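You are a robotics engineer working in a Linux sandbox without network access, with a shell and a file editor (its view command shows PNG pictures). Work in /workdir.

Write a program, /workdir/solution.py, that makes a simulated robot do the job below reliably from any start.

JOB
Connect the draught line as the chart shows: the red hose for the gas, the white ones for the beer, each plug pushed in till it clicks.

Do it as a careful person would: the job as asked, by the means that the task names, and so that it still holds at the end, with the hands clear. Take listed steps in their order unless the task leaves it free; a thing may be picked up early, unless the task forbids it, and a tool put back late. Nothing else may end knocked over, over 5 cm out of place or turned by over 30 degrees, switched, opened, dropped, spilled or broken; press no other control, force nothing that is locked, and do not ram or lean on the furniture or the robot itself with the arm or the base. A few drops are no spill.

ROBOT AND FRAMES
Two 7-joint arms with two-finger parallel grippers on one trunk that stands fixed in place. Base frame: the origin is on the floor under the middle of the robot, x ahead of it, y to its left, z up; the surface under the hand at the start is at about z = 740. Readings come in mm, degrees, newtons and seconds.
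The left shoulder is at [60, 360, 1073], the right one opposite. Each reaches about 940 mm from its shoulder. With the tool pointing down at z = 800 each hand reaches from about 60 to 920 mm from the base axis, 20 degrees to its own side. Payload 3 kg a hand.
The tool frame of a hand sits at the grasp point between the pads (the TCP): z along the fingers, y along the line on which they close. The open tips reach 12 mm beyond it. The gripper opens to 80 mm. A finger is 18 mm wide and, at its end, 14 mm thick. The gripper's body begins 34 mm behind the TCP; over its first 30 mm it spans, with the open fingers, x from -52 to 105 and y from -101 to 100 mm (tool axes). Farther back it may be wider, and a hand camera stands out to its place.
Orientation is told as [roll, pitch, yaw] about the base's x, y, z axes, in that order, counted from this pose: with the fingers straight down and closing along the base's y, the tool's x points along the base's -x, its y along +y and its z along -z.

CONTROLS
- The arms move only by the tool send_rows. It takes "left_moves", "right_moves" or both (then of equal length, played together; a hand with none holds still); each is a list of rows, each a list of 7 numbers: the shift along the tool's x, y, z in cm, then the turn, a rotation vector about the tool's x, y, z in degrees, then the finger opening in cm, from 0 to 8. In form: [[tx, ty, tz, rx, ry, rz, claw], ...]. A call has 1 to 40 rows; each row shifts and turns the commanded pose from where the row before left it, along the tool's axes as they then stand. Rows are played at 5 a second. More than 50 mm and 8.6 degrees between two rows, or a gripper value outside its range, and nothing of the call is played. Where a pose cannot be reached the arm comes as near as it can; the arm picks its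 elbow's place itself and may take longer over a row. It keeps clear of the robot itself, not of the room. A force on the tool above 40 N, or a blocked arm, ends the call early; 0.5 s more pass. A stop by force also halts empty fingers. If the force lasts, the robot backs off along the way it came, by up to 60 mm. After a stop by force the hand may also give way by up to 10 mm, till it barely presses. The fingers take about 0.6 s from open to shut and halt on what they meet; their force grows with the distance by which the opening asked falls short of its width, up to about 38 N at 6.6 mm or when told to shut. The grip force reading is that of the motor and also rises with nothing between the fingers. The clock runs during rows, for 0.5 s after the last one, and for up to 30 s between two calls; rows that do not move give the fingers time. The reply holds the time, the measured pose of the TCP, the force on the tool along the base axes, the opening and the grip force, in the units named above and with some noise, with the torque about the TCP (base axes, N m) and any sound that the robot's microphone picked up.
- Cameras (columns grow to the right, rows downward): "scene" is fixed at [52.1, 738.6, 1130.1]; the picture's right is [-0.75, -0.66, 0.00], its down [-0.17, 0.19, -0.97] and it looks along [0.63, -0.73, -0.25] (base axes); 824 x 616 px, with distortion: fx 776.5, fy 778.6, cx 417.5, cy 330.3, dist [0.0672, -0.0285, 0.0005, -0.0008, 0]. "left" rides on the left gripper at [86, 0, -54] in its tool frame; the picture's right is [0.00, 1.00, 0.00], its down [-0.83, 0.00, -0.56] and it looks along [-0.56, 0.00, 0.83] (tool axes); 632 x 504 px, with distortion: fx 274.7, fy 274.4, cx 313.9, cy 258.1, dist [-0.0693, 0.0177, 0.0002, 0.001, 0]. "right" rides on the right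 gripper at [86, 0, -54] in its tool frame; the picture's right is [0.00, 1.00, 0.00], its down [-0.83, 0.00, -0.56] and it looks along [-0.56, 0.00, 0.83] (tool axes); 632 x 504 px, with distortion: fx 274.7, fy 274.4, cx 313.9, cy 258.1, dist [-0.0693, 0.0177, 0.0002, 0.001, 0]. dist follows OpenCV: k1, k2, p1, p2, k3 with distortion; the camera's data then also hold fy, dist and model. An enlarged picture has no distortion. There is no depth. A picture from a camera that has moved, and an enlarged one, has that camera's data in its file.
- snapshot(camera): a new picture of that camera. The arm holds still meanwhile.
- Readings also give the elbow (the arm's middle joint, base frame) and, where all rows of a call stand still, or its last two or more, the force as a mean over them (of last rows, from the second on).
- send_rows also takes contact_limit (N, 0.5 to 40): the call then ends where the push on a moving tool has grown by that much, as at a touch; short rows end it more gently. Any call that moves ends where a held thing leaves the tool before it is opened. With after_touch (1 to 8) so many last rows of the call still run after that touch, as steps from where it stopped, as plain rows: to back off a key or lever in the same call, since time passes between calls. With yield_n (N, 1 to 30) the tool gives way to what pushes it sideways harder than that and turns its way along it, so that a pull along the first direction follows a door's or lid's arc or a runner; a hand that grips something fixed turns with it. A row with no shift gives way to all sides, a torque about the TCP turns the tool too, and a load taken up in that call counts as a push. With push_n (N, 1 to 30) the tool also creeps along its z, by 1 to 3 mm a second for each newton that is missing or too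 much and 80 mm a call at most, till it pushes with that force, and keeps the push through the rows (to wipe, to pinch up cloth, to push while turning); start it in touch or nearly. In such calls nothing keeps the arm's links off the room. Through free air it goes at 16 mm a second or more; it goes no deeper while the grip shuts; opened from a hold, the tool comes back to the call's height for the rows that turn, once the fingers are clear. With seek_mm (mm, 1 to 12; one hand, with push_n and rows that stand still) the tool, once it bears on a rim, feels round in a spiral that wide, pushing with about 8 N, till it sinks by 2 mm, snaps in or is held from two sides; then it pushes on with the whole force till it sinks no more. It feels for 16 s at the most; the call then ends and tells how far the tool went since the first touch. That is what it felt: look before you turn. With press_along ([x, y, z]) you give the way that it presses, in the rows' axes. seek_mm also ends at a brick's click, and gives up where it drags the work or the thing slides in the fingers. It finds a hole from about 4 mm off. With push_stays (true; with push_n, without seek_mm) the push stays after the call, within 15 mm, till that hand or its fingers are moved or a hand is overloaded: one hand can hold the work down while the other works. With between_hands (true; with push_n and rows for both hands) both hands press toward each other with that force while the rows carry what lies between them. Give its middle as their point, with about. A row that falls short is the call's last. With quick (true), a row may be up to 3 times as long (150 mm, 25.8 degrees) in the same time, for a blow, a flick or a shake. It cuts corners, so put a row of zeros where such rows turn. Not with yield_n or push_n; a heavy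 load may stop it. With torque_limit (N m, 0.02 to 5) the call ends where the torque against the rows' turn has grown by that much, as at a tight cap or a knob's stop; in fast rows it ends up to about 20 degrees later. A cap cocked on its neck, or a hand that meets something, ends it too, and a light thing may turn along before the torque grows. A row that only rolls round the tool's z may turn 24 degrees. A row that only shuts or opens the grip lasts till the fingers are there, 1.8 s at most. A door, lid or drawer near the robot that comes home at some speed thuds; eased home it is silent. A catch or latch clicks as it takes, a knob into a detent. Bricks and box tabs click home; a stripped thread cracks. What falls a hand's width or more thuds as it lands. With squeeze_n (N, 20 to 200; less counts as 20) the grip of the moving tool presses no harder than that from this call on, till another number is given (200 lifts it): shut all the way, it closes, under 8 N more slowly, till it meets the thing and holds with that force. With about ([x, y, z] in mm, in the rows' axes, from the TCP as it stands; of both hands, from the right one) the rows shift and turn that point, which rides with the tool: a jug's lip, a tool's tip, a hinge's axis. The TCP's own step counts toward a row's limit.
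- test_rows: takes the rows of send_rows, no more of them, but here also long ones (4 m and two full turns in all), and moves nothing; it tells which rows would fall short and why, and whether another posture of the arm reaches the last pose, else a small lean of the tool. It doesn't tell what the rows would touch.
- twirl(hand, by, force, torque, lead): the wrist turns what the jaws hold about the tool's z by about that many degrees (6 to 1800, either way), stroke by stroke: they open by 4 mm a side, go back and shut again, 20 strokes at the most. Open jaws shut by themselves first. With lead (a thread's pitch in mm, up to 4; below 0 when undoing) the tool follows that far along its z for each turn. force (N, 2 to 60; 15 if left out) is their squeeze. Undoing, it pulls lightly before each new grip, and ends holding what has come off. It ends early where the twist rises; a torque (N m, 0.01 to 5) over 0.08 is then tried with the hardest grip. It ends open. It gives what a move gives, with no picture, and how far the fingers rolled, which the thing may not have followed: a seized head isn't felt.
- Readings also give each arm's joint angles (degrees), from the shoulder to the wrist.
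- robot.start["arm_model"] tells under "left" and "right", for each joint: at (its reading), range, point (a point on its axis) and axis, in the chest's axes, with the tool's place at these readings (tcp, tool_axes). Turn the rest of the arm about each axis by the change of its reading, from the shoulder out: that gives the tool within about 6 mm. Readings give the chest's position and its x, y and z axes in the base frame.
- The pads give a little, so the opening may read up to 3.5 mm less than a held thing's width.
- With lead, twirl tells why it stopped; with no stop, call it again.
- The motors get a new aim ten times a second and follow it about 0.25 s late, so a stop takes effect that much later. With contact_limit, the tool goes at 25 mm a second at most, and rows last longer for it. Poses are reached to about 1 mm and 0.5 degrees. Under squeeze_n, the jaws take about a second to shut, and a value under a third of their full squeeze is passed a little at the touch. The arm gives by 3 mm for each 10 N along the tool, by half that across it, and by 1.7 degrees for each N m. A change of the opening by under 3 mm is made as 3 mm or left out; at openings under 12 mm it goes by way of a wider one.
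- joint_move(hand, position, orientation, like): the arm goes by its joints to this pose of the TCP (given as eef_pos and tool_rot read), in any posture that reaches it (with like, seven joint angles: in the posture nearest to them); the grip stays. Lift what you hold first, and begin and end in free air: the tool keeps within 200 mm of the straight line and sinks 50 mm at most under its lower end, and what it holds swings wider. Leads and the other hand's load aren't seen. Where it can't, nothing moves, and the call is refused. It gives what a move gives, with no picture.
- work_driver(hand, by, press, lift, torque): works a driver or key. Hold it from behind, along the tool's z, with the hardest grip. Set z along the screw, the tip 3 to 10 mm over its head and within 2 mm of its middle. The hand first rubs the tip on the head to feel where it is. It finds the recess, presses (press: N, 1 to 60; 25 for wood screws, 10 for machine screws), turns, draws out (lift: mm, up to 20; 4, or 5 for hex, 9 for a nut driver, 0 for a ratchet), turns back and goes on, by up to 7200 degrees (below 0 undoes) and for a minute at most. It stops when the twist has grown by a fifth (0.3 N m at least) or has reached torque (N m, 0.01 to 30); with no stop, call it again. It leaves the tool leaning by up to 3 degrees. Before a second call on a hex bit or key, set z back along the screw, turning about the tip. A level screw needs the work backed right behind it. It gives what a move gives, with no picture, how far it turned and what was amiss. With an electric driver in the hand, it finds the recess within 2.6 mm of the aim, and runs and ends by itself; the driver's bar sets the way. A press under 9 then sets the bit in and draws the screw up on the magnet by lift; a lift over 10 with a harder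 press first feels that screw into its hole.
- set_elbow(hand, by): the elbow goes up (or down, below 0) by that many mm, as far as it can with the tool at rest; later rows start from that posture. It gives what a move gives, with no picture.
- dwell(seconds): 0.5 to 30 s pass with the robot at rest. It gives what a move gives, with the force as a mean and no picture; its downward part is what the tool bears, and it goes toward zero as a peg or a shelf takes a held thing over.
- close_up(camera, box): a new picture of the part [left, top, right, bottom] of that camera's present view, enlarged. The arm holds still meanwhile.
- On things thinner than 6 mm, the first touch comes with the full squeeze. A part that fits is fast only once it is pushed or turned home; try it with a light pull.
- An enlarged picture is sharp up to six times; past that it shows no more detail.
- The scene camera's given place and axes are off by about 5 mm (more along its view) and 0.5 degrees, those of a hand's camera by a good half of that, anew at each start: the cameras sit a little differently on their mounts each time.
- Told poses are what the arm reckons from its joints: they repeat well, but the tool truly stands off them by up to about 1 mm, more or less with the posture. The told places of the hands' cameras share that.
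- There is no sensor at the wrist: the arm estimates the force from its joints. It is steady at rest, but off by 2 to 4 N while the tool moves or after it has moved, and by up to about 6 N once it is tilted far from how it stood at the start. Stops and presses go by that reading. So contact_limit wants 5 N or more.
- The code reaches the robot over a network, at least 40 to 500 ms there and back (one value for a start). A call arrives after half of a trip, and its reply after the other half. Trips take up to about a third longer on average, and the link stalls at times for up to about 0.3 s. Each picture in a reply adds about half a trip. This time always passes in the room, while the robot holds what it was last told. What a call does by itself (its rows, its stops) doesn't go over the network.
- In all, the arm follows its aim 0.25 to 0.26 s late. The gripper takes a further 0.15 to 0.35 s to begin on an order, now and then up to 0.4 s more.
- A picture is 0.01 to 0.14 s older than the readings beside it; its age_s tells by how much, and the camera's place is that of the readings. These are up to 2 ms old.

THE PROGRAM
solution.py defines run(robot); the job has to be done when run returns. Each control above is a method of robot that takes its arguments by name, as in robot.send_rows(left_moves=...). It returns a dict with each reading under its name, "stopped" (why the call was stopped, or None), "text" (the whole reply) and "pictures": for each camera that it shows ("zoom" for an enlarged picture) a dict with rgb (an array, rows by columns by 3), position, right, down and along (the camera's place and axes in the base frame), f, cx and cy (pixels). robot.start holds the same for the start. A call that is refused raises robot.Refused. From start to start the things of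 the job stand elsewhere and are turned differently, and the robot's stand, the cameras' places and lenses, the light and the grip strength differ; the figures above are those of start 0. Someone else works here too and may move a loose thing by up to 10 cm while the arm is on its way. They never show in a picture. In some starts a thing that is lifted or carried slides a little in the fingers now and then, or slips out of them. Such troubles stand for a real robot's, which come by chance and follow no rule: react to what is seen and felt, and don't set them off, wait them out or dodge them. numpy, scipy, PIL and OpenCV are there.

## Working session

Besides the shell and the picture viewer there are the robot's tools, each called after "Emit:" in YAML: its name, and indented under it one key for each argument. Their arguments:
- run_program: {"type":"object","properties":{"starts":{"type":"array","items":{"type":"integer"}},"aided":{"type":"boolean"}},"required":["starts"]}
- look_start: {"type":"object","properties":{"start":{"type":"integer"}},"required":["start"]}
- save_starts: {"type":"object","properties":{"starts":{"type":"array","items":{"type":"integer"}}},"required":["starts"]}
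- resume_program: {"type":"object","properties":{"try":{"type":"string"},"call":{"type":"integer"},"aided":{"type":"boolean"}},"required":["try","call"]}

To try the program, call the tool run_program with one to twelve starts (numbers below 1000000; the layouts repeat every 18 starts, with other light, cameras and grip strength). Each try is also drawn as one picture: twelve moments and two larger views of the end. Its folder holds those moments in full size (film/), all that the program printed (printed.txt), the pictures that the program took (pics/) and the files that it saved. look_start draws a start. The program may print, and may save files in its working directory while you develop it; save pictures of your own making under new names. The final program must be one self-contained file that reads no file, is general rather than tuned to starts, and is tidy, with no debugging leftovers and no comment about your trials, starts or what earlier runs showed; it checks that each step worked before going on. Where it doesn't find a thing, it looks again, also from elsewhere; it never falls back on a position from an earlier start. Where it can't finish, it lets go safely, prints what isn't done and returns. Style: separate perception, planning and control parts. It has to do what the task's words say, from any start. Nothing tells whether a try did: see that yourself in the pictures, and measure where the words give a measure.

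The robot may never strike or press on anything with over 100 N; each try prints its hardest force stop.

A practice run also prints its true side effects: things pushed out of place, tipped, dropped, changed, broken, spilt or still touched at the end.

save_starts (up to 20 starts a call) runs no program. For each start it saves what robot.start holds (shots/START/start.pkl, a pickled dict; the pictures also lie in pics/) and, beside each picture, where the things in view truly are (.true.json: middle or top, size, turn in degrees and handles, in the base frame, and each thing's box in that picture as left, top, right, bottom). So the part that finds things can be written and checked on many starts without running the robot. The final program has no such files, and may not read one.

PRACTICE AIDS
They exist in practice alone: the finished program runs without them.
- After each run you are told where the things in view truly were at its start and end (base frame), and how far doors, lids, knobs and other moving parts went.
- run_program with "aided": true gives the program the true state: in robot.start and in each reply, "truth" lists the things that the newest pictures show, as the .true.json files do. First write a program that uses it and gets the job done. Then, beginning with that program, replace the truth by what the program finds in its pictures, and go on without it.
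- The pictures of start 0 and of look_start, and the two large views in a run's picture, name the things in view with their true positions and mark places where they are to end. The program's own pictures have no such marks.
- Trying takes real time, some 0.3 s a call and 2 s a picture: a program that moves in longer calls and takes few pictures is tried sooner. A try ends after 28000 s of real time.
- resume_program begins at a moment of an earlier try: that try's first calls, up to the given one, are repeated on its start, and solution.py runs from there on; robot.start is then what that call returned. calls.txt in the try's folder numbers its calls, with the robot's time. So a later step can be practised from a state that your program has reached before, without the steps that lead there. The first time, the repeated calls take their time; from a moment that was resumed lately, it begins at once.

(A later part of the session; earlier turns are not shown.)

```bash
cd /workdir && sed -n 560,1080p solution.py
```

```text
    return along_curve(pixels, np.arange(0, arc_lengths(pixels)[-1], 1.0))


def roughness(bench, pixels):
    """How much the colour changes along a line; where hoses cross, the upper one is the smoother."""
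    across = np.gradient(pixels, axis=0)[:, ::-1] * [1, -1]
    shades = [np.mean([sample(bench.image[..., c], pixels + k * across) for k in (-1, 0, 1)], axis=0) for c in range(3)]
    return np.abs(np.diff(np.log(np.add(shades, 0.1)))).sum()


def note_crossings(bench, hoses):
    """Find out what lies on top wherever a hose crosses another one or itself."""
    lines = {hose: centre_line(bench, hose) for hose in hoses}
    for first, second in itertools.combinations_with_replacement(hoses, 2):
        ours, theirs = lines[first], lines[second]
        if first is second:
            ours, theirs = ours[:len(ours) // 2 - 15], ours[len(ours) // 2 + 15:]
        if min(len(ours), len(theirs)) < 2:
            continue
        gaps = cKDTree(theirs).query(ours)[0]
        for (stretch,) in ndimage.find_objects(ndimage.label(gaps < 7)[0]):
            crossing = theirs[cKDTree(ours[stretch]).query(theirs)[0] < 7]
            if gaps[stretch].min() > 2 or min(len(ours[stretch]), len(crossing)) < 2:
                continue
            first_on_top = roughness(bench, ours[stretch]) < roughness(bench, crossing)
            if first is not second:
                lower, upper = (second, first) if first_on_top else (first, second)
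                lower.beneath[upper] += 1
            elif first.ends[int(first_on_top)]:
                first.ends[int(first_on_top)].pinned = True


def find_strays(bench, hoses, area):
    """Points of hose or plug on the bench that belong to no trace."""
    seen = ndimage.binary_erosion(np.maximum(*bench.maps.values()) > 0.6)
    pixels = np.argwhere(seen[::3, ::3])[:, ::-1] * 3.0
    for hose in hoses:
        pixels = pixels[cKDTree(centre_line(bench, hose)).query(pixels)[0] > 18]
    points = bench.point(pixels, BENCH_Z + HOSE_RADIUS)
    front, right, left = area
    return points[(points[:, 0] > front + 5) & (points[:, 0] < bench.face_x - 20)
                  & (points[:, 1] > right + 5) & (points[:, 1] < left - 8)]


# --- From close by ---

def close_map(view, colour):
    """How white or how red each pixel of a close view is, on a scale on which shade is a mere offset."""
    image = np.log(cv2.GaussianBlur(view.rgb, (0, 0), 1.0).astype(np.float32) + 6)
    return image[..., 0] - image[..., 1:].max(axis=2) if colour == "red" else image.min(axis=2)


def stands_out(image, inside, outside):
    """How clearly (0 to 1) the pixels `inside` stand out from those `outside`."""
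    return np.tanh(np.maximum(sample(image, inside) - sample(image, outside), 0) / 0.22)


def find_stretch(view, colour, place, yaw):
    """How far to the left of `place` a stretch of hose with that yaw runs, and how clearly (0 to 1)."""
    image, shifts = close_map(view, colour), np.arange(-14, 14.1, 1.0)
    points = place + np.outer(np.linspace(-9, 9, 7), heading(yaw)) + shifts[:, None, None] * heading(yaw + 90)
    scores = np.min([stands_out(image, view.project(points + side * 1.5), view.project(points + side * 8))
                     for side in (heading(yaw + 90), heading(yaw - 90))], axis=0).mean(axis=1)
    best = np.argmax(ndimage.uniform_filter1d(scores, 3) - np.abs(shifts) / 100)
    return shifts[best], scores[best]


def plug_outline(view, centre, yaw, pitch, roll):
    """Points on the outline of a lying plug's body in a view, and steps of 1 mm outward from them.

    The rear end is left out, as it is in its own shade, unless it hides all the rest.
    """
    corner = np.radians(roll + 22.5 + 45.0 * np.arange(8))[:, None]
    ahead, left, up = Rotation.from_euler("ZY", [yaw, -pitch], degrees=True).as_matrix().T
    rim = PLUG_RADIUS / np.cos(np.pi / 8) * (np.cos(corner) * left + np.sin(corner) * up)
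    corners = view.project(centre + np.r_[rim + PLUG_HALF * ahead, rim - PLUG_HALF * ahead])
    first = cv2.convexHull(np.float32(corners), returnPoints=False)[:, 0]
    second = np.roll(first, -1)
    lit = (first < 8) | (second < 8) | (first >= 8).all()
    start, edge = corners[first[lit]], corners[second[lit]] - corners[first[lit]]
    length = np.linalg.norm(edge, axis=1)
    at = np.linspace(0, length.sum(), 90, endpoint=False)
    k = np.searchsorted(np.cumsum(length), at, side="right")
    direction = edge[k] / length[k, None]
    points = start[k] + (at - np.cumsum(length)[k] + length[k])[:, None] * direction
    return points, direction[:, ::-1] * [1, -1] * view.focal[0] / ((centre - view.position) @ view.axes[2])


def fit_plug(views, colour, guess, search):
    """Fit a plug's outline to close views, from a guess that is within `search` mm.

    Returns the plug and the weakest contrast (0 to 1) along its outline in a view.
    """
    maps = [close_map(view, colour) for view in views]
    in_space = len(views) > 1
    frame = np.array([heading(guess.yaw), heading(guess.yaw + 90), Z * in_space])

    def contrasts(p, widths):
        out = []
        for view, image in zip(views, maps):
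            points, outward = plug_outline(view, guess.centre + p[:3] @ frame, guess.yaw + p[3], *p[4:] * in_space)
            steps = np.multiply.outer(widths, outward)
            out.append(stands_out(image, points - steps, points + steps).mean())
        return np.array(out)

    def cost(p, widths):
        return 0.0002 * p[2] ** 2 + 0.00003 * p[4] ** 2 - contrasts(p, widths).mean()

    def refined(p):
        for widths, size in (((1.0, 2.0, 3.0), 2.0), ((0.4, 0.9), 0.6)):
            simplex = np.r_[[p], p + size * np.diag([1, 1, 0.5, 3, 2, 4])]
            fit = optimize.minimize(cost, p, args=(widths,), method="Nelder-Mead",
                                    options=dict(initial_simplex=simplex, xatol=0.1, fatol=1e-4))
            p = fit.x
        return fit

    offsets = np.arange(-search, search + 0.1, 2.0)
    rough = min((np.r_[u, v, np.zeros(4)] for u in offsets for v in offsets), key=lambda p: cost(p, (1.5, 3.0)))
    rolls = (0, 15, 30) if in_space else (0,)
    p = min((refined(np.r_[rough[:5], roll]) for roll in rolls), key=lambda fit: fit.fun).x
    return End(guess.centre + p[:3] @ frame, guess.yaw + p[3], pitch=p[4]), contrasts(p, (1.0, 2.0)).min()


# ---------------------------------------------------------------------------------------------
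# Planning
# ---------------------------------------------------------------------------------------------

# --- The arm and the hand ---

class Arm:
    """Kinematics of one arm, from the model that the robot tells."""
    FLANGE, WRIST_OFFSET = 207.0, 88.0

    def __init__(self, start, side):
        model, chest = start["arm_model"][side], np.array(start["chest position"])
        self.sign = 1 if side == "right" else -1
        self.home, self.ranges = np.array(model["at"], float), np.array(model["range"], float)
        self.points, self.tcp = np.array(model["point"]) + chest, np.array(model["tcp"]) + chest
        self.joint_axes = np.array(model["axis"]) / np.linalg.norm(model["axis"], axis=1, keepdims=True)
        self.tool_axes = np.array(model["tool_axes"], float).T

    def swing(self, places):
        return self.sign * yaw_of(places - self.points[0])

    def within_range(self, yaws):
        """The same yaws, wound the way that the wrist can turn."""
        return wrap(yaws - 75 * self.sign) + 75 * self.sign

    def safe_tilt(self, places, yaws):
        """The most that the hand may tilt without lining up with the forearm, which flips the wrist."""
        way = places - self.points[0]
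        lean = (np.hypot(way[..., 0], way[..., 1]) - 300) / 9.5
        return lean - 10 + 0.35 * np.abs(wrap(yaws - yaw_of(way)))

    def strain(self, places, axes, yaws):
        """A quick guess at how hard poses are to reach: 0 is easy, 1 and more is out of range."""
        flange = places - self.FLANGE * axes[..., 2]
        way = np.einsum("...i,...ij->...j", self.points[0] - flange, axes)
        span = np.hypot(np.hypot(way[..., 0], way[..., 1]) - self.WRIST_OFFSET, way[..., 2])
        twist = np.abs(self.swing(places) - self.sign * yaws - self.ranges[6].mean()) - np.ptp(self.ranges[6]) / 2
        return np.maximum.reduce([0 * span, (span - 640) / 65, (300 - span) / 85, (twist + 55) / 45])

    def forward(self, posture):
        turns = Rotation.from_rotvec(self.joint_axes * (posture - self.home)[:, None], degrees=True).as_matrix()
        turn, shift = np.eye(3), np.zeros(3)
        for joint, point in zip(turns, self.points):
            turn, shift = turn @ joint, shift + turn @ (point - joint @ point)
        return turn @ self.tcp + shift, turn @ self.tool_axes

    def posture(self, place, axes, yaw):
        """Joint angles for a pose, with the elbow as upright as may be, and by how much they miss it."""
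        def residuals(posture):
            tcp, tool_axes = self.forward(posture)
            return np.r_[place - tcp, 200 * (axes - tool_axes).ravel(), 0.03 * posture[2], 0.01 * posture[4]]

        low, high = self.ranges[:, 0] + 4, self.ranges[:, 1] - 4
        swing = self.swing(place)
        guess = np.clip([swing, 20, 0, 110, 0, 50, swing - self.sign * yaw], low + 1, high - 1)
        fit = optimize.least_squares(residuals, guess, bounds=(low, high), ftol=1e-3, max_nfev=30)
        return fit.x, np.linalg.norm(fit.fun[:-2])


def box(middle, half, lean=0.0):
    return np.array(middle, float), np.array(half, float), Rotation.from_euler("y", lean, degrees=True).as_matrix()


CAMERA_BOX = box((92.5, 0, -69), (12.5, 13, 15), -34)
HAND_BOXES = (box((0, 0, -40), (13, 101, 6)),              # underside of the body
              box((0, 0, -73), (22, 101, 28)),             # body
              box((-37, 0, -66), (15, 15, 22)),            # bracket on its front
              box((0, 0, -165), (46, 46, 55)),             # wrist
              CAMERA_BOX)
HAND_CORNERS = np.concatenate([middle + (np.array(list(itertools.product((-1, 1), repeat=3))) * half) @ lean.T
                               for middle, half, lean in HAND_BOXES])
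FINGER_TIP, FINGER_HALF_WIDTH, FINGER_THICKNESS = 12.5, 9.0, 14.0
CLUTTER_TOP = BENCH_Z + 175


def finger_box(opening):
    """The space that the open fingers take or close on."""
    return box((0, 0, FINGER_TIP - 27), (FINGER_HALF_WIDTH, opening / 2 + FINGER_THICKNESS, 27))


def gap_to_balls(boxes, places, axes, balls):
    """Least gap between boxes in the tool frame and balls (x, y, z, radius), for each pose."""
    local = np.float32(balls[..., :3] - places[..., None, :]) @ np.float32(axes)
    gaps = []
    for middle, half, lean in boxes:
        beyond = np.abs((local - np.float32(middle)) @ np.float32(lean)) - np.float32(half)
        gaps.append(np.linalg.norm(np.maximum(beyond, 0), axis=-1) + np.minimum(beyond.max(axis=-1), 0))
    return (np.min(gaps, axis=0) - balls[..., 3]).min(axis=-1, initial=100.0)


def plug_balls(end):
    along = np.array([-28.0, -19.0, -9.0, 0.0, 9.0, 18.0, 25.0])
    return np.c_[end.centre + np.outer(along, heading(end.yaw)), [3.0, 5.0, 9.0, 9.0, 9.0, 4.0, 4.0]]


def hose_balls(hose):
    points = along_curve(hose.points, np.arange(0, arc_lengths(hose.points)[-1], 8.0))
    return np.concatenate([np.c_[points, np.full(len(points), HOSE_RADIUS)]]
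                          + [plug_balls(end) for end in hose.ends if end and not end.port])


def plan_view(*balls):
    """A function that tells how far points are from the nearest ball as seen from above, up to 60 mm."""
    tree = cKDTree(np.concatenate([np.zeros((0, 4)), *balls])[:, :2])
    return lambda points: np.minimum(tree.query(points[..., :2], distance_upper_bound=60)[0], 60)


@dataclass
class Scene:
    """What the last look at the bench showed."""
    sockets: dict
    area: tuple
    hoses: list
    taken: tuple
    strays: np.ndarray

    @property
    def face_x(self):
        return min(place[0] for place in self.sockets.values())

    def inside(self, points):
        """How far points are from the open edges of the bench."""
        return np.minimum(points[..., 0] - self.area[0], points[..., 1] - self.area[1])

    def firm_gap(self, places, axes, face=True):
        """Least gap between the hand and what does not give: appliances, seated plugs, things at the side."""
        corners = places[..., None, :] + HAND_CORNERS @ np.swapaxes(axes, -1, -2)
        taper = 0.3 * np.maximum(corners[..., 2] - (BENCH_Z + 100), 0)
        gap = np.maximum(self.area[2] + taper - corners[..., 1], corners[..., 2] - CLUTTER_TOP)
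        if face:
            gap = np.minimum(gap, self.face_x - corners[..., 0])
        seated = np.reshape([plug_balls(seated_end(p, self.sockets[p]))[:5] for p in self.taken], (-1, 4))
        boxes = HAND_BOXES + (finger_box(PLUG_OPENING),)
        return np.minimum(gap.min(axis=-1), gap_to_balls(boxes, places, axes, seated))


# --- A hose that slides on the bench ---

LINKS = np.r_[PLUG_TIP + PLUG_TAIL, np.full(20, HOSE_LENGTH / 20), PLUG_TIP + PLUG_TAIL]
STATIONS = np.r_[0.0, np.cumsum(LINKS)]
PLUG_LINKS = (0, len(LINKS) - 1)
FRICTION = np.r_[160.0, 170.0, LINKS[2:-1], 170.0, 160.0]    # on each node, that of 1 mm of hose being 1
STIFFNESS = 230.0 ** 3                                       # against bending, in the same units
BALL_STATIONS = np.linspace(4, STATIONS[-1] - 4, 55)
BALL_SHARES = np.array([np.interp(BALL_STATIONS, STATIONS, row) for row in np.eye(len(STATIONS))]).T
BALL_RADII = np.where(np.abs(np.minimum(BALL_STATIONS, BALL_STATIONS[::-1]) - PLUG_TIP) < PLUG_HALF, 9.0, 4.0)


def chain_of(hose):
    """The hose from above as a chain of LINKS from tip to tip; a stretch out of sight goes on straight."""
    points = hose.points[:, :2]
    first, last = hose.ends
    if last is None:
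        onward = heading(yaw_of(points[-1] - points[-min(4, len(points))]))[:2]
        points = np.r_[points, [points[-1] + onward * max(HOSE_LENGTH - arc_lengths(points)[-1], 1.0)]]
    else:
        onward = heading(last.yaw)[:2]
    nodes = along_curve(points, np.linspace(0, arc_lengths(points)[-1], len(LINKS) - 1))
    return np.r_[[nodes[0] + LINKS[0] * heading(first.yaw)[:2]], nodes, [nodes[-1] + LINKS[-1] * onward]]


def link_yaws(chains):
    return np.degrees(np.unwrap(np.radians(yaw_of(np.diff(chains, axis=-2)))))


def chain_balls(chains, link=None):
    """Balls along chains that lie on the bench, leaving out those near `link`."""
    kept = np.full(len(BALL_STATIONS), True)
    if link is not None:
        kept = (BALL_STATIONS < STATIONS[link] - 45) | (BALL_STATIONS > STATIONS[link + 1] + 45)
    places, radii = BALL_SHARES[kept] @ chains, BALL_RADII[kept]
    return np.concatenate([places, np.broadcast_to(np.c_[BENCH_Z + radii, radii], places.shape)], axis=-1)


def from_tip(chains, link):
    """The chains in the order that ends with the plug at `link`."""
    return chains if link else chains[..., ::-1, :]


def plug_poses(chains, link, back=0.0):
    """x, y and yaw of a point so far behind the middle of the plug at `link`."""
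    tail, tip = np.moveaxis(from_tip(chains, link)[..., -2:, :], -2, 0)
    return np.concatenate([tip + (tail - tip) * (PLUG_TIP + back) / LINKS[0], yaw_of(tip - tail)[..., None]], axis=-1)


def laid_down(tips, yaws, turns):
    """Chains as a hanging hose comes to lie, from the held plug's tip on: two legs and a bend of `turns`."""
    middles = (STATIONS[1:] + STATIONS[:-1]) / 2
    bow, bend = ramp(middles, 50, 110), ramp(middles, STATIONS[-1] / 2 - 50, STATIONS[-1] / 2 + 50)
    angles = yaws[:, None] + 180 + np.outer(turns, bend) + np.outer(7 * np.sign(turns), bend - bow)
    links = LINKS[:, None] * heading(angles)[..., :2]
    return np.cumsum(np.concatenate([tips[:, None], links], axis=1), axis=1)


def self_gap(chains):
    """How near the two halves of each chain come to each other."""
    places, third = BALL_SHARES @ chains, len(BALL_STATIONS) * 2 // 5
    return np.linalg.norm(places[..., :third, None, :] - places[..., None, -third:, :], axis=-1).min(axis=(-2, -1))


def slide(chain, friction, pinned, targets, walls, stiffness):
    """Slow motion of a springy chain with dry friction, for a batch of moves.

    At rest the chain makes a half turn. `pinned` (step, move, node) tells which nodes follow
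    `targets`; no node passes its greatest x and y in `walls`. Returns the nodes after each step.
    """
    count = len(LINKS)
    angles = np.radians(link_yaws(chain))
    state = np.tile(np.r_[chain[0], angles], (pinned.shape[1], 1))
    turn = angles[-1] - angles[0]
    rest = np.r_[0.0, 0.0, angles + np.linspace(0, np.copysign(np.pi, turn) - turn, count)]
    bends = np.c_[np.zeros((count - 1, 2)), np.diff(np.eye(count), axis=0)]
    springs = np.r_[2.0, np.ones(count - 3), 2.0] / LINKS[1]
    bending = np.reshape(stiffness, (-1, 1, 1)) * (bends.T * springs @ bends)
    moved_first = np.r_[0, 0, 1:count + 1]
    shared_first = np.maximum.outer(moved_first, moved_first)
    diagonal = np.arange(2, count + 2)

    def unfold():
        links = LINKS[:, None] * np.stack([np.cos(state[:, 2:]), np.sin(state[:, 2:])], axis=-1)
        return np.cumsum(np.concatenate([state[:, None, :2], links], axis=1), axis=1), links

    def beyond(values):
        return np.cumsum(values[:, ::-1], axis=1)[:, ::-1]

    nodes, links = unfold()
    slip, history = np.ones(pinned.shape[1:]), []
    for drag, pins, target, wall in zip(friction, pinned, targets, walls):
        before = nodes
        goal = np.where(pins[..., None], target, before)
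        for _ in range(4):
            hold = np.where(pins, 3e4, drag / np.maximum(slip, 0.1))[..., None]
            contact = 1000.0 * (nodes > wall)
            force = beyond(hold * (goal - nodes) + contact * (wall - nodes))[:, moved_first]
            weight = beyond(hold + contact)
            lever = np.concatenate([np.broadcast_to(np.eye(2), (len(state), 2, 2)), links[..., ::-1] * [-1, 1]], axis=1)
            system = bending + sum(lever[:, :, None, c] * lever[:, None, :, c] * weight[:, shared_first, c]
                                   for c in (0, 1))
            system[:, diagonal, diagonal] += 200.0 + np.clip((force[:, 2:] * links).sum(axis=2), 0, 1e6)
            push = (lever * force).sum(axis=2) - (bending @ (state - rest)[..., None])[..., 0]
            step = np.linalg.solve(system, push[..., None])[..., 0]
            state = state + step * 0.5 / np.maximum(np.abs(step[:, 2:]).max(axis=1, keepdims=True), 0.5)
            nodes, links = unfold()
            slip = np.linalg.norm(nodes - before, axis=2)
        history.append(nodes)
    return np.array(history)


# --- Moves ---

INSERT, HOIST, PULL, RAKE = "insert", "hoist", "pull", "rake"
LIFT = {INSERT: 60.0, HOIST: 330.0, PULL: 25.0, RAKE: 0.0}
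ARCH = 150.0        # a hose that is caught on another one or on an edge is hoisted so much higher
PLUG_OPENING, STEM_OPENING, HOSE_OPENING, RAKE_OPENINGS = 25.0, 15.0, 20.0, (15.0, 45.0, 80.0)
RUN_UP = 42.0       # straight stretch before the stem reaches the socket
HOME = 16.0         # depth of the stem in the socket when it has clicked
HOVER_Z = BENCH_Z + 250     # every move begins with the hand upright at this height
MOST_TILT = 34.0    # beyond it the camera touches the bench before the fingers do
STEPS = 28


@dataclass
class Grip:
    """How a hand takes on a hose.

    It holds a plug in order to insert it in `port` or to hoist the whole hose to another place,
    holds one link of the chain in order to pull it along, or rakes the hose away from the
    appliances with open fingers.
    """
    kind: str
    side: str
    start: np.ndarray   # x, y and yaw of the TCP
    opening: float
    cost: float
    tilt: float = 0.0
    link: int = None
    back: float = 0.0   # how far the TCP is behind the middle of the plug
    port: str = None
    roll: float = 0.0
    arch: float = 0.0   # how much higher the hand goes half way

    @property
    def on_plug(self):
        return self.link in PLUG_LINKS

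    @property
    def width(self):
        """Of what it holds."""
        return 2 * (HOSE_RADIUS if not self.on_plug else STEM_RADIUS if self.back < -PLUG_HALF else PLUG_RADIUS)


@dataclass
class Move:
    hose: Hose
    grip: Grip
    controls: np.ndarray    # of a cubic curve in x, y and yaw
    cost: float
    outcome: np.ndarray     # the chain that it should leave
    line: tuple = ()        # the two ports whose joining it serves


def floor_height(tilt):
    """Height of the TCP at which the finger tips all but touch the bench."""
    return BENCH_Z + 0.9 + FINGER_TIP * np.cos(np.radians(tilt)) + FINGER_HALF_WIDTH * np.sin(np.radians(tilt))


def floor_poses(starts, tilt):
    places = starts * [1, 1, 0] + np.multiply.outer(floor_height(tilt), Z)
    return places, hand_axes(starts[..., 2], tilt)


def plug_hold(port):
    """Tilt of the hand and the TCP's distance behind the plug's middle; the tall cooler needs more room."""
    return (30.0, 13.0) if port.startswith("COOLER") else (25.0, 6.0)


def path_poses(grips, controls, steps=STEPS):
    """Places, axes and yaws of the TCP along a curve for each grip: it rises at once and rolls on the way."""
    t = np.linspace(0, 1, steps + 1)[1:]
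    track = np.stack([(1 - t) ** 3, 3 * t * (1 - t) ** 2, 3 * t * t * (1 - t), t ** 3], axis=1) @ controls
    tilt, roll, lift, arch = np.transpose([(g.tilt, g.roll, LIFT[g.kind], g.arch) for g in grips])[..., None]
    height = floor_height(tilt) + lift + arch * np.sin(np.pi * t)
    return np.dstack([track[..., :2], height]), hand_axes(track[..., 2], tilt, roll * ramp(t, 0.25, 0.7)), track[..., 2]


def path_of(grip, controls, steps):
    return [part[0] for part in path_poses([grip], controls[None], steps)]


def socket_pose(socket, port, roll, depth):
    """Pose of the TCP with the stem of the plug that it holds `depth` deep in the socket."""
    tilt, back = plug_hold(port)
    above = floor_height(tilt) - BENCH_Z - PLUG_RADIUS
    up = Rotation.from_euler("x", roll, degrees=True).apply(Z)
    return socket + above * up + (depth - PLUG_TIP - back) * X, hand_axes(0.0, tilt, roll)


def hold_pose(scene, grip, plug):
    """Pose of the TCP on a plug. One that is to be inserted is held square, even if it is propped up."""
    yaw = plug.yaw + 180 * round((grip.start[2] - plug.yaw) / 180)
    place, axes = floor_poses(np.r_[(plug.centre - grip.back * heading(plug.yaw))[:2], yaw], grip.tilt)
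    if grip.kind != INSERT:
        return place, axes
    pitch = np.clip(plug.pitch * ramp(abs(plug.pitch), 1.5, 3.5), -20, MOST_TILT - grip.tilt)
    flat = np.r_[plug.centre[:2], BENCH_Z + PLUG_RADIUS]
    turn = Rotation.from_rotvec(-pitch * heading(plug.yaw + 90), degrees=True).as_matrix()
    square = flat + turn @ (place - flat) + np.clip(plug.centre[2] - flat[2] - 1, 0, 15) * Z
    square[2] = max(square[2], floor_height(grip.tilt + pitch))
    return (square, turn @ axes) if scene.firm_gap(square, turn @ axes) > 3 else (place, axes)


def roll_for(scene, port):
    """The least roll with which the hand has room at a socket, or None."""
    return next((roll for roll in (0.0, 15.0, -15.0, 28.0, -28.0)
                 if scene.firm_gap(*socket_pose(scene.sockets[port], port, roll, HOME), face=False) > 3), None)


def regrip_pose(scene, port):
    """Pose of the TCP on a plug that stands in its socket, or None if the hand has no room there."""
    roll = roll_for(replace(scene, taken=tuple(other for other in scene.taken if other != port)), port)
    if roll is None:
        return None
    place, axes = socket_pose(scene.sockets[port], port, roll, HOME - 4)
    balls = np.concatenate([np.zeros((0, 4))] + [hose_balls(hose) for hose in scene.hoses if port not in hose.ports])
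    return (place, axes) if gap_to_balls((finger_box(PLUG_OPENING),), place, axes, balls) > 0 else None


def backing_out(scene, move):
    """The shift that draws the stem of the gripped plug from under other hoses, which it would hook."""
    grip = move.grip
    if not grip.on_plug:
        return np.zeros(3)
    plug = move.hose.ends[grip.link > 0]
    points = np.concatenate([scene.strays] + [hose_balls(hose)[:, :3] for hose in scene.hoses if hose is not move.hose])
    ahead, aside = ((points - plug.centre) @ heading(plug.yaw + turn) for turn in (0, 90))
    across = ahead[(np.abs(aside) < 12) & (ahead > 0)]
    shift = min(across.min(initial=np.inf) - PLUG_TIP - 10, 0.0) * heading(plug.yaw)
    place, axes = floor_poses(grip.start, grip.tilt)
    return shift if scene.firm_gap(place + shift, axes) > 3 else np.zeros(3)


def routes(scene, move, arm):
    """The poses of a move from the grip on, with the hand more or less upright on the way."""
    grip = move.grip
    lift = LIFT[grip.kind]
    place, axes = floor_poses(grip.start, grip.tilt)
    place = place + backing_out(scene, move)
    places, all_axes, yaws = path_of(grip, move.controls, 14)
    places, all_axes, yaws = np.r_[[place + lift * Z], places], np.r_[[axes], all_axes], np.r_[grip.start[2], yaws]
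    last = {HOIST: (45 - lift) * Z, RAKE: 6 * X}.get(grip.kind, 0.0)
    easing = np.clip(grip.tilt - arm.safe_tilt(places, yaws), 0, grip.tilt)
    for dips in (easing, 0.0, grip.tilt / 2, grip.tilt) if grip.kind in (INSERT, HOIST) else (0.0,):
        dips = np.outer(dips + np.zeros(len(places)), Y)
        eased = places + 0.6 * dips[:, 1:2] * Z, all_axes @ Rotation.from_rotvec(dips, degrees=True).as_matrix()
        if not dips.any() or scene.firm_gap(*eased).min() > 3:
            yield [(places[0], axes), *zip(*eased), (places[-1], all_axes[-1]), (places[-1] + last, all_axes[-1])]
```

```bash
cd /workdir && sed -n 1080,1560p solution.py
```

```text
# --- Choosing the next move ---

# Costs are counted roughly in extra moves.
BLOCKED = 3.0       # what is done only as a last resort
BARRED = 30.0       # what is never done


def shortfall(gap, wanted, least, price=BLOCKED, slope=0.05):
    """A small cost for less room than is wanted, a large one for less than is needed."""
    return 0.5 * ramp(gap, wanted, least) + (gap < least) * (price + slope * (least - gap))


def edge_cost(inside):
    """Cost of a plug that lies so far from the edge of the bench."""
    return 1.5 * ramp(inside, 50, 10) ** 2 + BLOCKED * ramp(inside, 12, -5) + np.maximum(-inside, 0) / 40


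def strain_cost(strain):
    return 0.8 * np.minimum(strain, 1) ** 2 + (strain > 1) * (BLOCKED + 0.5 * strain)


def fencing(scene, line, chains):
    """Cost of the hoses `chains` being fenced in once the two ports of `line` are joined.

    It is the higher the nearer they lie to the appliances, where they are hard to get out.
    """
    first, second = (scene.sockets[port][:2] for port in line)
    half = np.array([0.0, abs(first[1] - second[1]) / 2 + 20])
    half[0] = 40 + np.sqrt(max((HOSE_LENGTH / 2) ** 2 - half[1] ** 2, 1.0))
    within = ramp(np.linalg.norm((chains - (first + second) / 2) / half, axis=-1), 1.1, 0.8)
    within *= 1 + 2 * ramp(scene.face_x - chains[..., 0], 170, 70)
    return 6.0 * within.mean(axis=-1) + 3.0 * (within[..., 1] + within[..., -2])


class Planner:
    """Searches for the best next move with one hose, whose loose plugs are meant for the ports of `line`."""

    def __init__(self, scene, hose, line, arms, failed, random):
        self.scene, self.hose, self.line = scene, hose, line
        self.arms, self.failed, self.random = arms, failed, random
        self.chain = chain_of(hose)
        self.loose = [link for link, end in zip(PLUG_LINKS, hose.ends) if not (end and end.port)]
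        self.seated = [link for link in PLUG_LINKS if link not in self.loose]
        self.plug_nodes = np.isin(np.arange(len(STATIONS)), [link + k for link in self.loose for k in (0, 1)])
        self.ports = [port for port in line if port not in scene.taken and self.leaves_room(port)]
        self.linked = [other for other in hose.beneath if hose in other.beneath and not other.ports]
        self.crossed = self_gap(self.chain) < 10
        balls = {other: hose_balls(other) for other in scene.hoses if other is not hose}
        self.others = np.concatenate([np.c_[scene.strays, np.full(len(scene.strays), HOSE_RADIUS)], *balls.values()])
        self.fixed = np.concatenate([np.zeros((0, 4))] + [balls[other] for other in balls if len(other.ports) == 2])
        self.movable = {other: plan_view(balls[other]) for other in balls if len(other.ports) < 2}
        hanging = self.others[:, 2] > BENCH_Z + 20
        self.to_lying, self.to_hanging = plan_view(self.others[~hanging]), plan_view(self.others[hanging])
        shadows = self.others[hanging] * [1, 1, 0, 1] + [0, 0, BENCH_Z + HOSE_RADIUS, 0]
        self.others = np.r_[self.others, shadows]       # the fingers come from above
        self.to_fixed, self.to_upper = plan_view(self.fixed), plan_view(*(balls[other] for other in hose.beneath))

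    def leaves_room(self, port):
        """Whether the hand has room at a socket, and still has at the others once it is taken."""
        after = replace(self.scene, taken=self.scene.taken + (port,))
        return roll_for(self.scene, port) is not None and all(
            roll_for(after, other) is not None or roll_for(self.scene, other) is None
            for other in COLOUR_OF if other not in after.taken)

    def covered(self, chains):
        """Whether (0 to 1) what lies on the hose now would still lie on it."""
        return ramp(self.to_upper(BALL_SHARES @ chains).min(axis=-1), 20, 8)

    # Where to take hold

    def room_cost(self, starts, tilt, opening, own, spare=0.0):
        """Cost of setting the open hand down at (x, y, yaw); `own` are balls of the hose itself.

        For a place that is only foreseen, `spare` asks for more room, and nothing is barred yet.
        """
        places, axes = floor_poses(starts, tilt)
        fingers = (finger_box(opening),)
        price, slope = (BLOCKED, 0.05) if spare else (BARRED, 0.8)
        return (shortfall(self.scene.firm_gap(places, axes), 10 + spare, 3, price)
                + shortfall(gap_to_balls(fingers, places, axes, self.fixed), 8, 1, price)
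                + shortfall(gap_to_balls(fingers, places, axes, self.others), 5 + spare, 0, slope=slope)
                + shortfall(gap_to_balls(fingers, places, axes, own), 4 + spare / 2, 0, slope=slope)
                + 0.6 * ramp(gap_to_balls((CAMERA_BOX,), places, axes, self.others), 3, -5)
                + shortfall(self.scene.inside(places), 10, -5))

    def pinned_cost(self, link):
        """Cost of lifting the hose at a link where its other half lies across it."""
        end = self.hose.ends[link > len(LINKS) / 2]
        if not (end and end.pinned and self.crossed):
            return 0.0
        return 4.5 if self.seated and link in PLUG_LINKS else 2.0

    def reach_cost(self, side, starts, tilt):
        arm = self.arms[side]
        across = ramp(arm.sign * starts[..., 1], 120, 320)
        above = arm.strain(starts * [1, 1, 0] + HOVER_Z * Z, hand_axes(starts[..., 2]), starts[..., 2])
        return (strain_cost(arm.strain(*floor_poses(starts, tilt), starts[..., 2])) + across
                + 2 * BLOCKED * ramp(above, 1.1, 1.3))

    def plug_options(self, chains, link, port, second, spare=0.0):
        """(side, start poses, costs) of taking the plug at `link` of each chain to `port`.

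        The hose is to run from socket to socket without a loop: for the first plug it has to bend
        toward the other socket, and the `second` has to turn the way that makes it do so.
        """
        tilt, back = plug_hold(port)
        yaws = link_yaws(from_tip(chains, link))
        bend = yaws[:, -1] - yaws[:, 0]
        wanted_bend = np.copysign(180.0, self.scene.sockets[MATE_OF[port]][1] - self.scene.sockets[port][1])
        poses = plug_poses(chains, link, back)
        axis = poses[:, None] + np.arange(-25, 36, 12)[:, None] * heading(poses[:, 2:])
        cost = (self.room_cost(poses, tilt, PLUG_OPENING, chain_balls(chains, link), spare)
                + ramp(self.to_lying(axis).min(axis=1), 12 + spare / 2, 6)
                + 2 * BLOCKED * (bend * wanted_bend < 0) * (not second))
        at_socket = socket_pose(self.scene.sockets[port], port, 0.0, HOME)
        for side, arm in self.arms.items():
            starts = np.c_[poses[:, :2], arm.within_range(poses[:, 2])]
            looped = second and np.abs(starts[:, 2] - (bend - wanted_bend)) > 180
            yield side, starts, (cost + BLOCKED * looped + self.reach_cost(side, starts, tilt)
                                 + strain_cost(arm.strain(*at_socket, 0.0)))

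    def insert_grips(self):
        for link, port in itertools.product(self.loose, self.ports):
            if self.hose.ends[link > 0]:
                tilt, back = plug_hold(port)
                for side, starts, costs in self.plug_options(self.chain[None], link, port, bool(self.seated)):
                    yield Grip(INSERT, side, starts[0], PLUG_OPENING, costs[0] + self.pinned_cost(link), tilt, link,
                               back, port, roll_for(self.scene, port))

    def grips_at(self, kind, link, pose, opening, cost, tilt=0.0, back=0.0):
        cost += self.pinned_cost(link) + self.room_cost(pose[None], tilt, opening, chain_balls(self.chain, link))[0]
        for side, arm in self.arms.items():
            start = np.r_[pose[:2], arm.within_range(pose[2])]
            yield Grip(kind, side, start, opening, cost + self.reach_cost(side, start, tilt), tilt, link, back)

    def plug_grips(self, kind, cost=0.0):
        """Grips on the body of a plug, or on its stem, which takes less room."""
        ways = [(0, 25.0, 6.0, PLUG_OPENING, 0.12)]
        for flip in (0, 180):
            ways += [(flip, 0.0, 0.0, PLUG_OPENING, 0.0), (flip, 0.0, 5.0 - PLUG_TIP, STEM_OPENING, 0.6)]
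        for link, (flip, tilt, back, opening, extra) in itertools.product(self.loose, ways):
            if self.hose.ends[link > 0]:
                pose = plug_poses(self.chain, link, back) + [0, 0, flip]
                yield from self.grips_at(kind, link, pose, opening, cost + extra, tilt, back)

    def stretch_grips(self):
        """Grips on straight stretches that lie on the bench; the pads would flick a bend straight."""
        yaws = link_yaws(self.chain)
        for link, flip in itertools.product(range(1, len(LINKS) - 1), (0, 180)):
            bend = np.abs(np.diff(yaws[link - 1:link + 2])).sum()
            if bend < 38 and all(abs(STATIONS[link] - STATIONS[max(seat, 1)]) > DROOP for seat in self.seated):
                pose = np.r_[self.chain[link:link + 2].mean(axis=0), yaws[link] + flip]
                yield from self.grips_at(PULL, link, pose, HOSE_OPENING, 0.3 + 1.5 * ramp(bend, 22, 38))

    def rake_grips(self):
        """Places for the fingers just behind a stretch that is too near the appliances to grip."""
        near = self.chain[self.chain[:, 0] > self.scene.face_x - 135]
        starts = np.reshape([[x + gap, y, 0.0] for x, y in near for gap in (17, 22, 27)], (-1, 3))
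        for tilt, opening in itertools.product((0.0, 14.0, 28.0), RAKE_OPENINGS) if len(near) else ():
            room = 0.3 + tilt / 100 + self.room_cost(starts, tilt, opening, chain_balls(self.chain))
            for side in self.arms:
                for start, cost in zip(starts, room + self.reach_cost(side, starts, tilt)):
                    yield Grip(RAKE, side, start, opening, cost, tilt)

    # What the hose does

    def simulate(self, grips, places, yaws, springiness):
        """Play moves of one kind on the model: the path, then the push into the socket or the letting go.

        Returns the chain after each step, how fully its nodes lie on the bench then, and by how much
        the hose is too short for each move.
        """
        kind, ending = grips[0].kind, np.arange(1, 6)[:, None] / 5
        starts = np.array([grip.start for grip in grips])
        places = np.concatenate([places, places[:, -1:] + ending * X * (RUN_UP + HOME) * (kind == INSERT)], axis=1)
        places = np.swapaxes(places, 0, 1)[:, :, None]
        yaws = np.pad(yaws, ((0, 0), (0, len(ending))), "edge").T[..., None]
        pinned = np.zeros((len(places), len(grips), len(STATIONS)), bool)
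        targets = np.tile(self.chain, pinned.shape[:2] + (1, 1))
        walls = np.maximum([self.scene.face_x - 4, self.scene.area[2] - 3], targets)
        lying = np.ones(pinned.shape)
        offsets = self.chain - starts[:, None, :2]
        engaged = np.s_[:] if kind == INSERT else np.s_[:-len(ending)]
        if kind == RAKE:
            half = np.array([[grip.opening / 2 + FINGER_THICKNESS] for grip in grips])
            raked = (offsets[..., 0] < 0) & (np.abs(offsets[..., 1]) < half)
            walls[engaged, ..., 0] = np.where(raked, places[..., 0] - FINGER_HALF_WIDTH - 5, walls[..., 0])[engaged]
        else:
            links = np.array([[grip.link] for grip in grips])
            pinned[engaged] = np.abs(np.arange(len(STATIONS)) - links - 0.5) < 1
            ahead = (offsets * heading(starts[:, 2:])[..., :2]).sum(axis=2)
            targets = np.where(pinned[..., None], (places + ahead[..., None] * heading(yaws))[..., :2], targets)
            from_hand = np.maximum(STATIONS[links] - STATIONS, STATIONS - STATIONS[links + 1])
            lying[engaged] = ramp(from_hand / LIFT[kind] ** 0.3, 40, 60)
        for link in self.seated:
            pinned[..., link:link + 2] = True
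            lying *= ramp(np.abs(STATIONS - STATIONS[max(link, 1)]), 150, 300)
        history = slide(self.chain, (lying + 0.01) * FRICTION, pinned, targets, walls, STIFFNESS * springiness)
        return history, lying, (np.linalg.norm(history - targets, axis=3) * pinned)[4:].max(axis=(0, 2))

    def peril(self, chains):
        """Cost of the hose's lying near an edge or near the things at the side."""
        left, inside = self.scene.area[2], self.scene.inside(chains)
        return (edge_cost(inside[..., self.plug_nodes].min(axis=-1)) + np.maximum(-inside, 0).sum(axis=-1) / 150
                + 0.7 * ramp(chains[..., self.plug_nodes, 1].max(axis=-1), left - 40, left - 5)
                + 0.3 * ramp(chains[..., 1].max(axis=-1), left - 20, left - 3))

    def shove_cost(self, history, lying):
        """Cost of running into other hoses; a loose one is shoved along, maybe toward an edge."""
        steps, firmness = np.diff(history, axis=0), np.where(self.plug_nodes, 1.0, 0.6)
        touching = (self.to_lying(history[1:]) < 12) & (lying > 0.3)
        hooking = (self.to_fixed(history[1:]) < 14) * lying * self.plug_nodes
        per_mm = touching * np.where(self.plug_nodes, 0.006, 0.0003) + 0.025 * hooking
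        cost = (np.linalg.norm(steps, axis=3) * per_mm).sum(axis=(0, 2))
        for other, distance in self.movable.items():
            gaps = distance(history)
            meets = (gaps[1:] < np.minimum(gaps[:-1], 12)) & (lying > 0.3) & (self.plug_nodes | (gaps[0].min() > 8))
            ways = np.take_along_axis(steps, meets.argmax(axis=0)[None, ..., None], axis=0)[0]
            ways /= np.linalg.norm(ways, axis=2, keepdims=True) + 1e-6
            pushes = (steps * ways).sum(axis=3) * np.logical_or.accumulate(meets) * lying * firmness
            shoves = ways * pushes.cumsum(axis=0).max(axis=0)[..., None]
            shove = shoves[np.arange(len(shoves)), np.linalg.norm(shoves, axis=2).argmax(axis=1)]
            ends = np.array([end.centre[:2] for end in other.ends if end])
            before, after = (edge_cost(self.scene.inside(ends + by).min(axis=-1) - 20) for by in (0, shove[:, None]))
            cost += np.linalg.norm(shove, axis=1) / 120 + np.maximum(after - before, 0)
        return cost

    def tangle_cost(self, grips, history, lying):
        """Cost of a plug's running into the other half of its own hose, which the model lets it pass."""
        cost = 0.0
        for link in self.loose:
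            far = np.abs(BALL_STATIONS - STATIONS[link]) > STATIONS[-1] / 2
            middles = plug_poses(history, link)[..., None, :2]
            gaps = np.linalg.norm(BALL_SHARES[far] @ history - middles, axis=3) - BALL_RADII[far]
            down = np.minimum(lying[..., link:link + 2].max(axis=2, keepdims=True), lying @ BALL_SHARES[far].T) > 0.3
            down |= np.array([[self.pinned_cost(grip.link) > 0] for grip in grips if grip.kind != RAKE] or False)
            nearer = min(gaps[0].min(), PLUG_RADIUS) - np.where(down, gaps[1:], np.inf).min(axis=(0, 2))
            cost = np.maximum(cost, ramp(nearer, 2, 7))
        return cost * (2.5 * BLOCKED if self.crossed else 1.0)

    def dragged(self, grips, places, yaws, springiness):
        """The chains that moves along the bench leave, and the cost of what the hose does on the way."""
        history, lying, too_short = self.simulate(grips, places, yaws, springiness)
        history = np.r_[np.broadcast_to(self.chain, history[:1].shape), history]
        peril, bends = self.peril(history), np.abs(np.diff(link_yaws(history[::4])))
        cost = (peril.max(axis=0) - peril[0] + self.shove_cost(history, lying) + 2 * BLOCKED * ramp(too_short, 2, 6)
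                + BLOCKED * ramp(bends.max(axis=(0, 2)), 55, 100) ** 2
                + 2.0 * self.covered(self.chain) * ramp(self.to_upper(places).min(axis=1), 25, 8))
        cost += 3 * BLOCKED * len(self.linked) + self.tangle_cost(grips, history, lying)
        if grips[0].kind == PULL:       # a hose that is wound round the fingers would be lifted with them
            at_hand = np.abs(np.arange(len(LINKS) - 1) + 0.5 - [[grip.link] for grip in grips]) < 2
            cost += 1.5 * ramp((bends[STEPS // 4] * at_hand).sum(axis=1), 80, 140)
        return history[-1], cost

    def hoisted(self, grips, goals, springiness):
        """The chains that hoisting leaves, and the cost of their landing on something."""
        turn = np.diff(link_yaws(self.chain)).sum()
        turns = np.sign([-turn if grip.link else turn for grip in grips]) * (157 - 28 * np.log(springiness))
        yaws = goals[:, 2] + [plug_poses(self.chain, grip.link)[2] - grip.start[2] for grip in grips]
        tips = goals[:, :2] + np.array([[PLUG_TIP + grip.back] for grip in grips]) * heading(yaws)[:, :2]
        chains = laid_down(tips, yaws, turns)
        balls = BALL_SHARES @ chains
        touch_down = (BALL_STATIONS < 60) | (BALL_STATIONS > STATIONS[-1] - 110)
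        walls = np.minimum(self.scene.face_x - balls[..., 0], self.scene.area[2] - balls[..., 1]).min(axis=1)
        cost = (BLOCKED * ramp(self.to_lying(balls[:, touch_down]).min(axis=1), 26, 8) + shortfall(walls, 40, 15)
                + 2.0 * ramp(self.to_hanging(balls).min(axis=1), 25, 5) + BLOCKED * ramp(np.abs(yaws), 110, 140))
        outward = np.linspace(balls[:, 3], balls[:, -4], 12)     # the free plug's way as the hose spreads
        cost += 2 * BLOCKED * ramp(self.to_hanging(outward).min(axis=0), 16, 7)
        cost += 0.3 * edge_cost(self.scene.inside(outward[-1]) - 30)    # where it stops is not sure
        return np.where([[[grip.link > 0]] for grip in grips], chains[:, ::-1], chains), cost

    def hand_cost(self, grips, places, axes, yaws):
        """Cost of the hand's own way: its length, its room and the strain on the arm."""
        kind = grips[0].kind
        cost = (np.linalg.norm(np.diff(places, axis=1), axis=2) / 1500 + np.abs(np.diff(yaws)) / 800).sum(axis=1)
        for side, arm in self.arms.items():
            rows = [k for k, grip in enumerate(grips) if grip.side == side]
            cost[rows] += 0.5 * strain_cost(arm.strain(places[rows], axes[rows], yaws[rows]).max(axis=1))
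        places, axes, yaws = places[:, 1::2], axes[:, 1::2], yaws[:, 1::2]
        gaps = self.scene.firm_gap(places, axes)
        cost += 0.5 * ramp(gaps, 20, 4).mean(axis=1) + BARRED * (gaps.min(axis=1) < 3)
        if kind == INSERT:
            tips = places[..., 0] + np.array([[PLUG_TIP + grip.back] for grip in grips]) * heading(yaws)[..., 0]
            return cost + 2.0 * ramp(tips[:, 3:].max(axis=1), self.scene.face_x - RUN_UP + 3, self.scene.face_x - 15)
        fingers = (finger_box(max(grip.opening for grip in grips)),)
        cost += shortfall(gap_to_balls(fingers, places, axes, self.fixed).min(axis=1), 8, -2, BARRED)
        if kind == RAKE:
            return cost + 0.6 * ramp(gap_to_balls((CAMERA_BOX,), places, axes, self.others).min(axis=1), 3, -5)
        ends, tilts = np.c_[places[:, -1, :2], yaws[:, -1]], np.array([grip.tilt for grip in grips])
        return cost + self.room_cost(ends, tilts, PLUG_OPENING, np.zeros((0, 4)))

    # How it can go on

    def plug_cost(self, chains, link, port, second):
        """Least cost of taking up a plug from where the model puts it, which is only roughly right."""
        return np.min([costs for _, _, costs in self.plug_options(chains, link, port, second, spare=20.0)], axis=0)

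    def hoist_cost(self, chains):
        return BLOCKED * self.covered(chains) + np.min(
            [self.room_cost(plug_poses(chains, link), 0.0, PLUG_OPENING, chain_balls(chains, link), spare=30.0)
             for link in self.loose], axis=0)

    def second_cost(self, grips, chains):
        """Cost of getting at the other plug once the first is in."""
        cost = np.zeros(len(grips))
        for link, port in {(grip.link, grip.port) for grip in grips}:
            rows = [k for k, grip in enumerate(grips) if (grip.link, grip.port) == (link, port)]
            best = self.plug_cost(chains[rows], PLUG_LINKS[link == 0], MATE_OF[port], True)
            to_face = self.scene.face_x - chains[rows, 0 if link else -1, 0]
            cost[rows] = np.minimum(best, 2.2 + 0.2 * best) + 2.0 * ramp(to_face, 60, 10)
        return cost

    def goal_cost(self, chains):
        """Cost of plugging in a hose that is left like that."""
        if self.seated:
            return self.plug_cost(chains, *self.loose, *self.ports, True)
        costs = []
        for link, port in itertools.product(self.loose, self.ports):
            poses, socket = plug_poses(chains, link), self.scene.sockets[port]
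            toward_mate = np.sign(self.scene.sockets[MATE_OF[port]][1] - socket[1])
            later = self.plug_cost(chains, PLUG_LINKS[link == 0], MATE_OF[port], True)
            off = poses - [socket[0] - 130, socket[1] + 50 * toward_mate, 0.0]
            costs.append(self.plug_cost(chains, link, port, False) + 0.3 * np.minimum(later, BLOCKED)
                         + np.linalg.norm(off / [150, 150, 100], axis=1))
        return np.min(costs, axis=0) + 0.3 * self.overlap(chains)

    def overlap(self, chains):
        """Cost of leaving the hose on a loose one."""
        near = [ramp(distance(BALL_SHARES @ chains), 22, 6) for distance in self.movable.values()]
        return sum(0.8 * n.max(axis=1) + 0.03 * n.sum(axis=1) for n in near)

    def outlook(self, grips, chains):
        """Cost of going on from where each move leaves the hose."""
        kind = grips[0].kind
        if kind == INSERT and self.seated:
            return 0.0
        cost = self.peril(chains) * (1.0 if kind == HOIST else 0.5) + 2 * BLOCKED * ramp(self_gap(chains), 24, 4)
        if kind == INSERT:
            return cost + self.second_cost(grips, chains) + self.covered(self.chain) * self.covered(chains)
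        if kind == HOIST:
            return cost + self.goal_cost(chains)
        direct = self.goal_cost(chains) + self.covered(chains)
        return cost + (direct if self.seated else np.minimum(direct, 1.5 + self.hoist_cost(chains)))

    # The search

    def judge(self, trials, springiness):
        """The cost of each (grip, controls) and the chain that it leaves."""
        grips, controls = [grip for grip, _ in trials], np.array([controls for _, controls in trials])
        kind = grips[0].kind
        places, axes, yaws = path_poses(grips, controls)
        if kind == HOIST:
            chains, cost = self.hoisted(grips, controls[:, 3], springiness)
        else:
            chains, cost = self.dragged(grips, places, yaws, springiness)
        idle = 2.0 * ramp(np.linalg.norm(chains - self.chain, axis=2).max(axis=1), 40, 10)
        return (cost + idle + [grip.cost for grip in grips] + self.hand_cost(grips, places, axes, yaws)
                + self.outlook(grips, chains)), chains

    def cheapest(self, trials, count):
        return [trials[k] for k in np.argsort(self.judge(trials, 1.0)[0])[:count]]

    def varied(self, grip, controls, amount):
        spread = np.array([30, 0, 0] if grip.kind == RAKE else [60, 70, 35])
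        if grip.kind == INSERT:
            return controls + amount * self.random.normal(0, np.outer([0, 1, 1, 0], spread))
        onward = np.outer(np.linspace(0, 1, 4), self.random.normal(0, spread))
        bulge = self.random.normal(0, np.outer([0, 0.3, 0.3, 0], spread) * (grip.kind != RAKE))
        return controls + amount * (onward + bulge)

    def first_guess(self, grip):
        if grip.kind == HOIST:
            front, right, left = self.scene.area
            goal = self.random.uniform([front + 30, right + 50, -110], [self.scene.face_x - 70, left - 70, 110])
            controls = np.linspace(grip.start, goal + Z * (grip.start[2] - plug_poses(self.chain, grip.link)[2]), 4)
            controls[1:3, 0] = self.scene.face_x - 170
            return controls
        if grip.kind == INSERT:
            goal = np.r_[socket_pose(self.scene.sockets[grip.port], grip.port, grip.roll, -RUN_UP)[0][:2], 0.0]
            controls = np.linspace(grip.start, goal, 4) - np.outer([0, 30, 30, 0], X)
        else:
            controls = np.linspace(grip.start, grip.start - (60 if grip.kind == RAKE else 20) * X, 4)
        return self.varied(grip, controls, self.random.uniform(0.3, 1.3))

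    def reachable(self, grip, controls):
        poses = [(*floor_poses(grip.start, grip.tilt), grip.start[2]), *zip(*path_of(grip, controls, 2))]
        if grip.kind == INSERT:
            poses.append((*socket_pose(self.scene.sockets[grip.port], grip.port, grip.roll, HOME + 6), 0.0))
        else:
            poses.append((*floor_poses(controls[3], grip.tilt), controls[3, 2]))
        return all(self.arms[grip.side].posture(*pose)[1] < 2 for pose in poses)

    def failure_cost(self, grip):
        """Cost of trying again where grips have failed, the more so in the very same way."""
        here = [old for old in self.failed if np.linalg.norm(old.start[:2] - grip.start[:2]) < 10]
        alike = [old for old in here if old.side == grip.side and abs(old.start[2] - grip.start[2]) < 15]
        return 0.4 * len(here) ** 2 + 0.5 * len(alike) ** 2

    def search(self, grips, draws, amounts):
        """Moves with the grips, best first: random curves, then variations of the best by `amounts`."""
        grips = [replace(grip, cost=grip.cost + self.failure_cost(grip)) for grip in grips if grip.cost < 2 * BLOCKED]
        if not grips:
            return []
        chance = np.exp(-2.0 * np.array([grip.cost for grip in grips]))
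        drawn = [grips[k] for k in self.random.choice(len(grips), draws, p=chance / chance.sum())]
        trials = [(grip, self.first_guess(grip)) for grip in drawn]
        best = self.cheapest(trials, draws // 12)
        for amount in amounts:
            trials = [(grip, self.varied(grip, controls, amount)) for grip, controls in best for _ in range(6)]
            best = self.cheapest(best + trials, len(best))
        costs, chains = self.judge(best * 3, np.repeat([1.0, 0.6, 1.6], len(best)))
        costs = costs.reshape(3, -1).mean(axis=0)
        return [Move(self.hose, *best[k], costs[k], chains[k]) for k in np.argsort(costs) if costs[k] < BARRED]

    def first_reachable(self, moves, count):
        return list(itertools.islice((move for move in moves if self.reachable(move.grip, move.controls)), count))

    def insertions(self):
        return self.first_reachable(self.search(self.insert_grips(), 48 if self.seated else 120, (0.4, 0.2)), 1)

    def shifts(self):
        """The best hoists, and unless those are easy, pulls and rakes."""
        moves = []
        if not self.seated:
            caught = self.hose.beneath or None in self.hose.ends or self.scene.inside(self.chain).min() < -40
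            cost = sum(0.3 * times if other in self.linked else BLOCKED + 0.7 * times
                       for other, times in self.hose.beneath.items())
            grips = [replace(grip, arch=ARCH * bool(caught)) for grip in self.plug_grips(HOIST, cost)]
            moves = self.first_reachable(self.search(grips, 720, (0.4, 0.25, 0.15)), 3)
        if not moves or moves[0].grip.cost > 1.0:
            grips = itertools.chain(self.plug_grips(PULL), self.stretch_grips())
            others = self.search(grips, 240, (0.45, 0.25)) + self.search(self.rake_grips(), 96, (0.5,))
            moves += self.first_reachable(sorted(others, key=lambda move: move.cost), 3)
        return moves

    def sequel_cost(self, move):
        """Cost of the best insertion after a shift, or of hoisting the hose first."""
        later = copy.copy(self)
        later.chain = move.outcome
        if move.grip.kind == HOIST:
            later.to_upper = plan_view()
        costs = [sequel.cost for sequel in later.search(later.insert_grips(), 36, (0.3,))] + [2 * BLOCKED + 1]
        if move.grip.kind != HOIST and not self.seated:
            costs.append(2.5 + self.hoist_cost(move.outcome[None])[0])
        return min(costs)


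class Clearer(Planner):
    """Searches for the best move that takes a loose hose off the others and out of the way of `line`."""

    def goal_cost(self, chains):
        return 0.5 * fencing(self.scene, self.line, chains) + 2.0 * self.overlap(chains) + self.hoist_cost(chains)


def open_tasks(scene):
    """(hose, line, delay) for each way of going on.

    A begun hose comes first. The lines cross, and plugs lie freest if they are laid from the right.
    """
    def middle(line):
        return np.mean([scene.sockets[port][1] for port in line])

    for colour in ("red", "white"):
        lines = sorted((tuple(line) for c, *line in CHART if c == colour), key=middle)
        fresh = [line for line in lines if not set(line) & set(scene.taken)]
        for hose in (hose for hose in scene.hoses if hose.colour == colour):
            if not hose.ports:
                yield from ((hose, line, 6.0 + 3.5 * k) for k, line in enumerate(fresh))
            elif len(hose.ports) == 1 and MATE_OF[hose.ports[0]] not in scene.taken:
                yield hose, next(line for line in lines if hose.ports[0] in line), 0.0


def choose_move(scene, arms, failed, spent, random):
    """The best next move: with a hose whose turn it is, or with one that is in the way of that.

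    `spent` counts the moves toward each line since the last click: they make a risky insertion,
    or another line, more welcome.
    """
    def hindrances(hose, line):
        """The cost of going on with each other loose hose where it is."""
```

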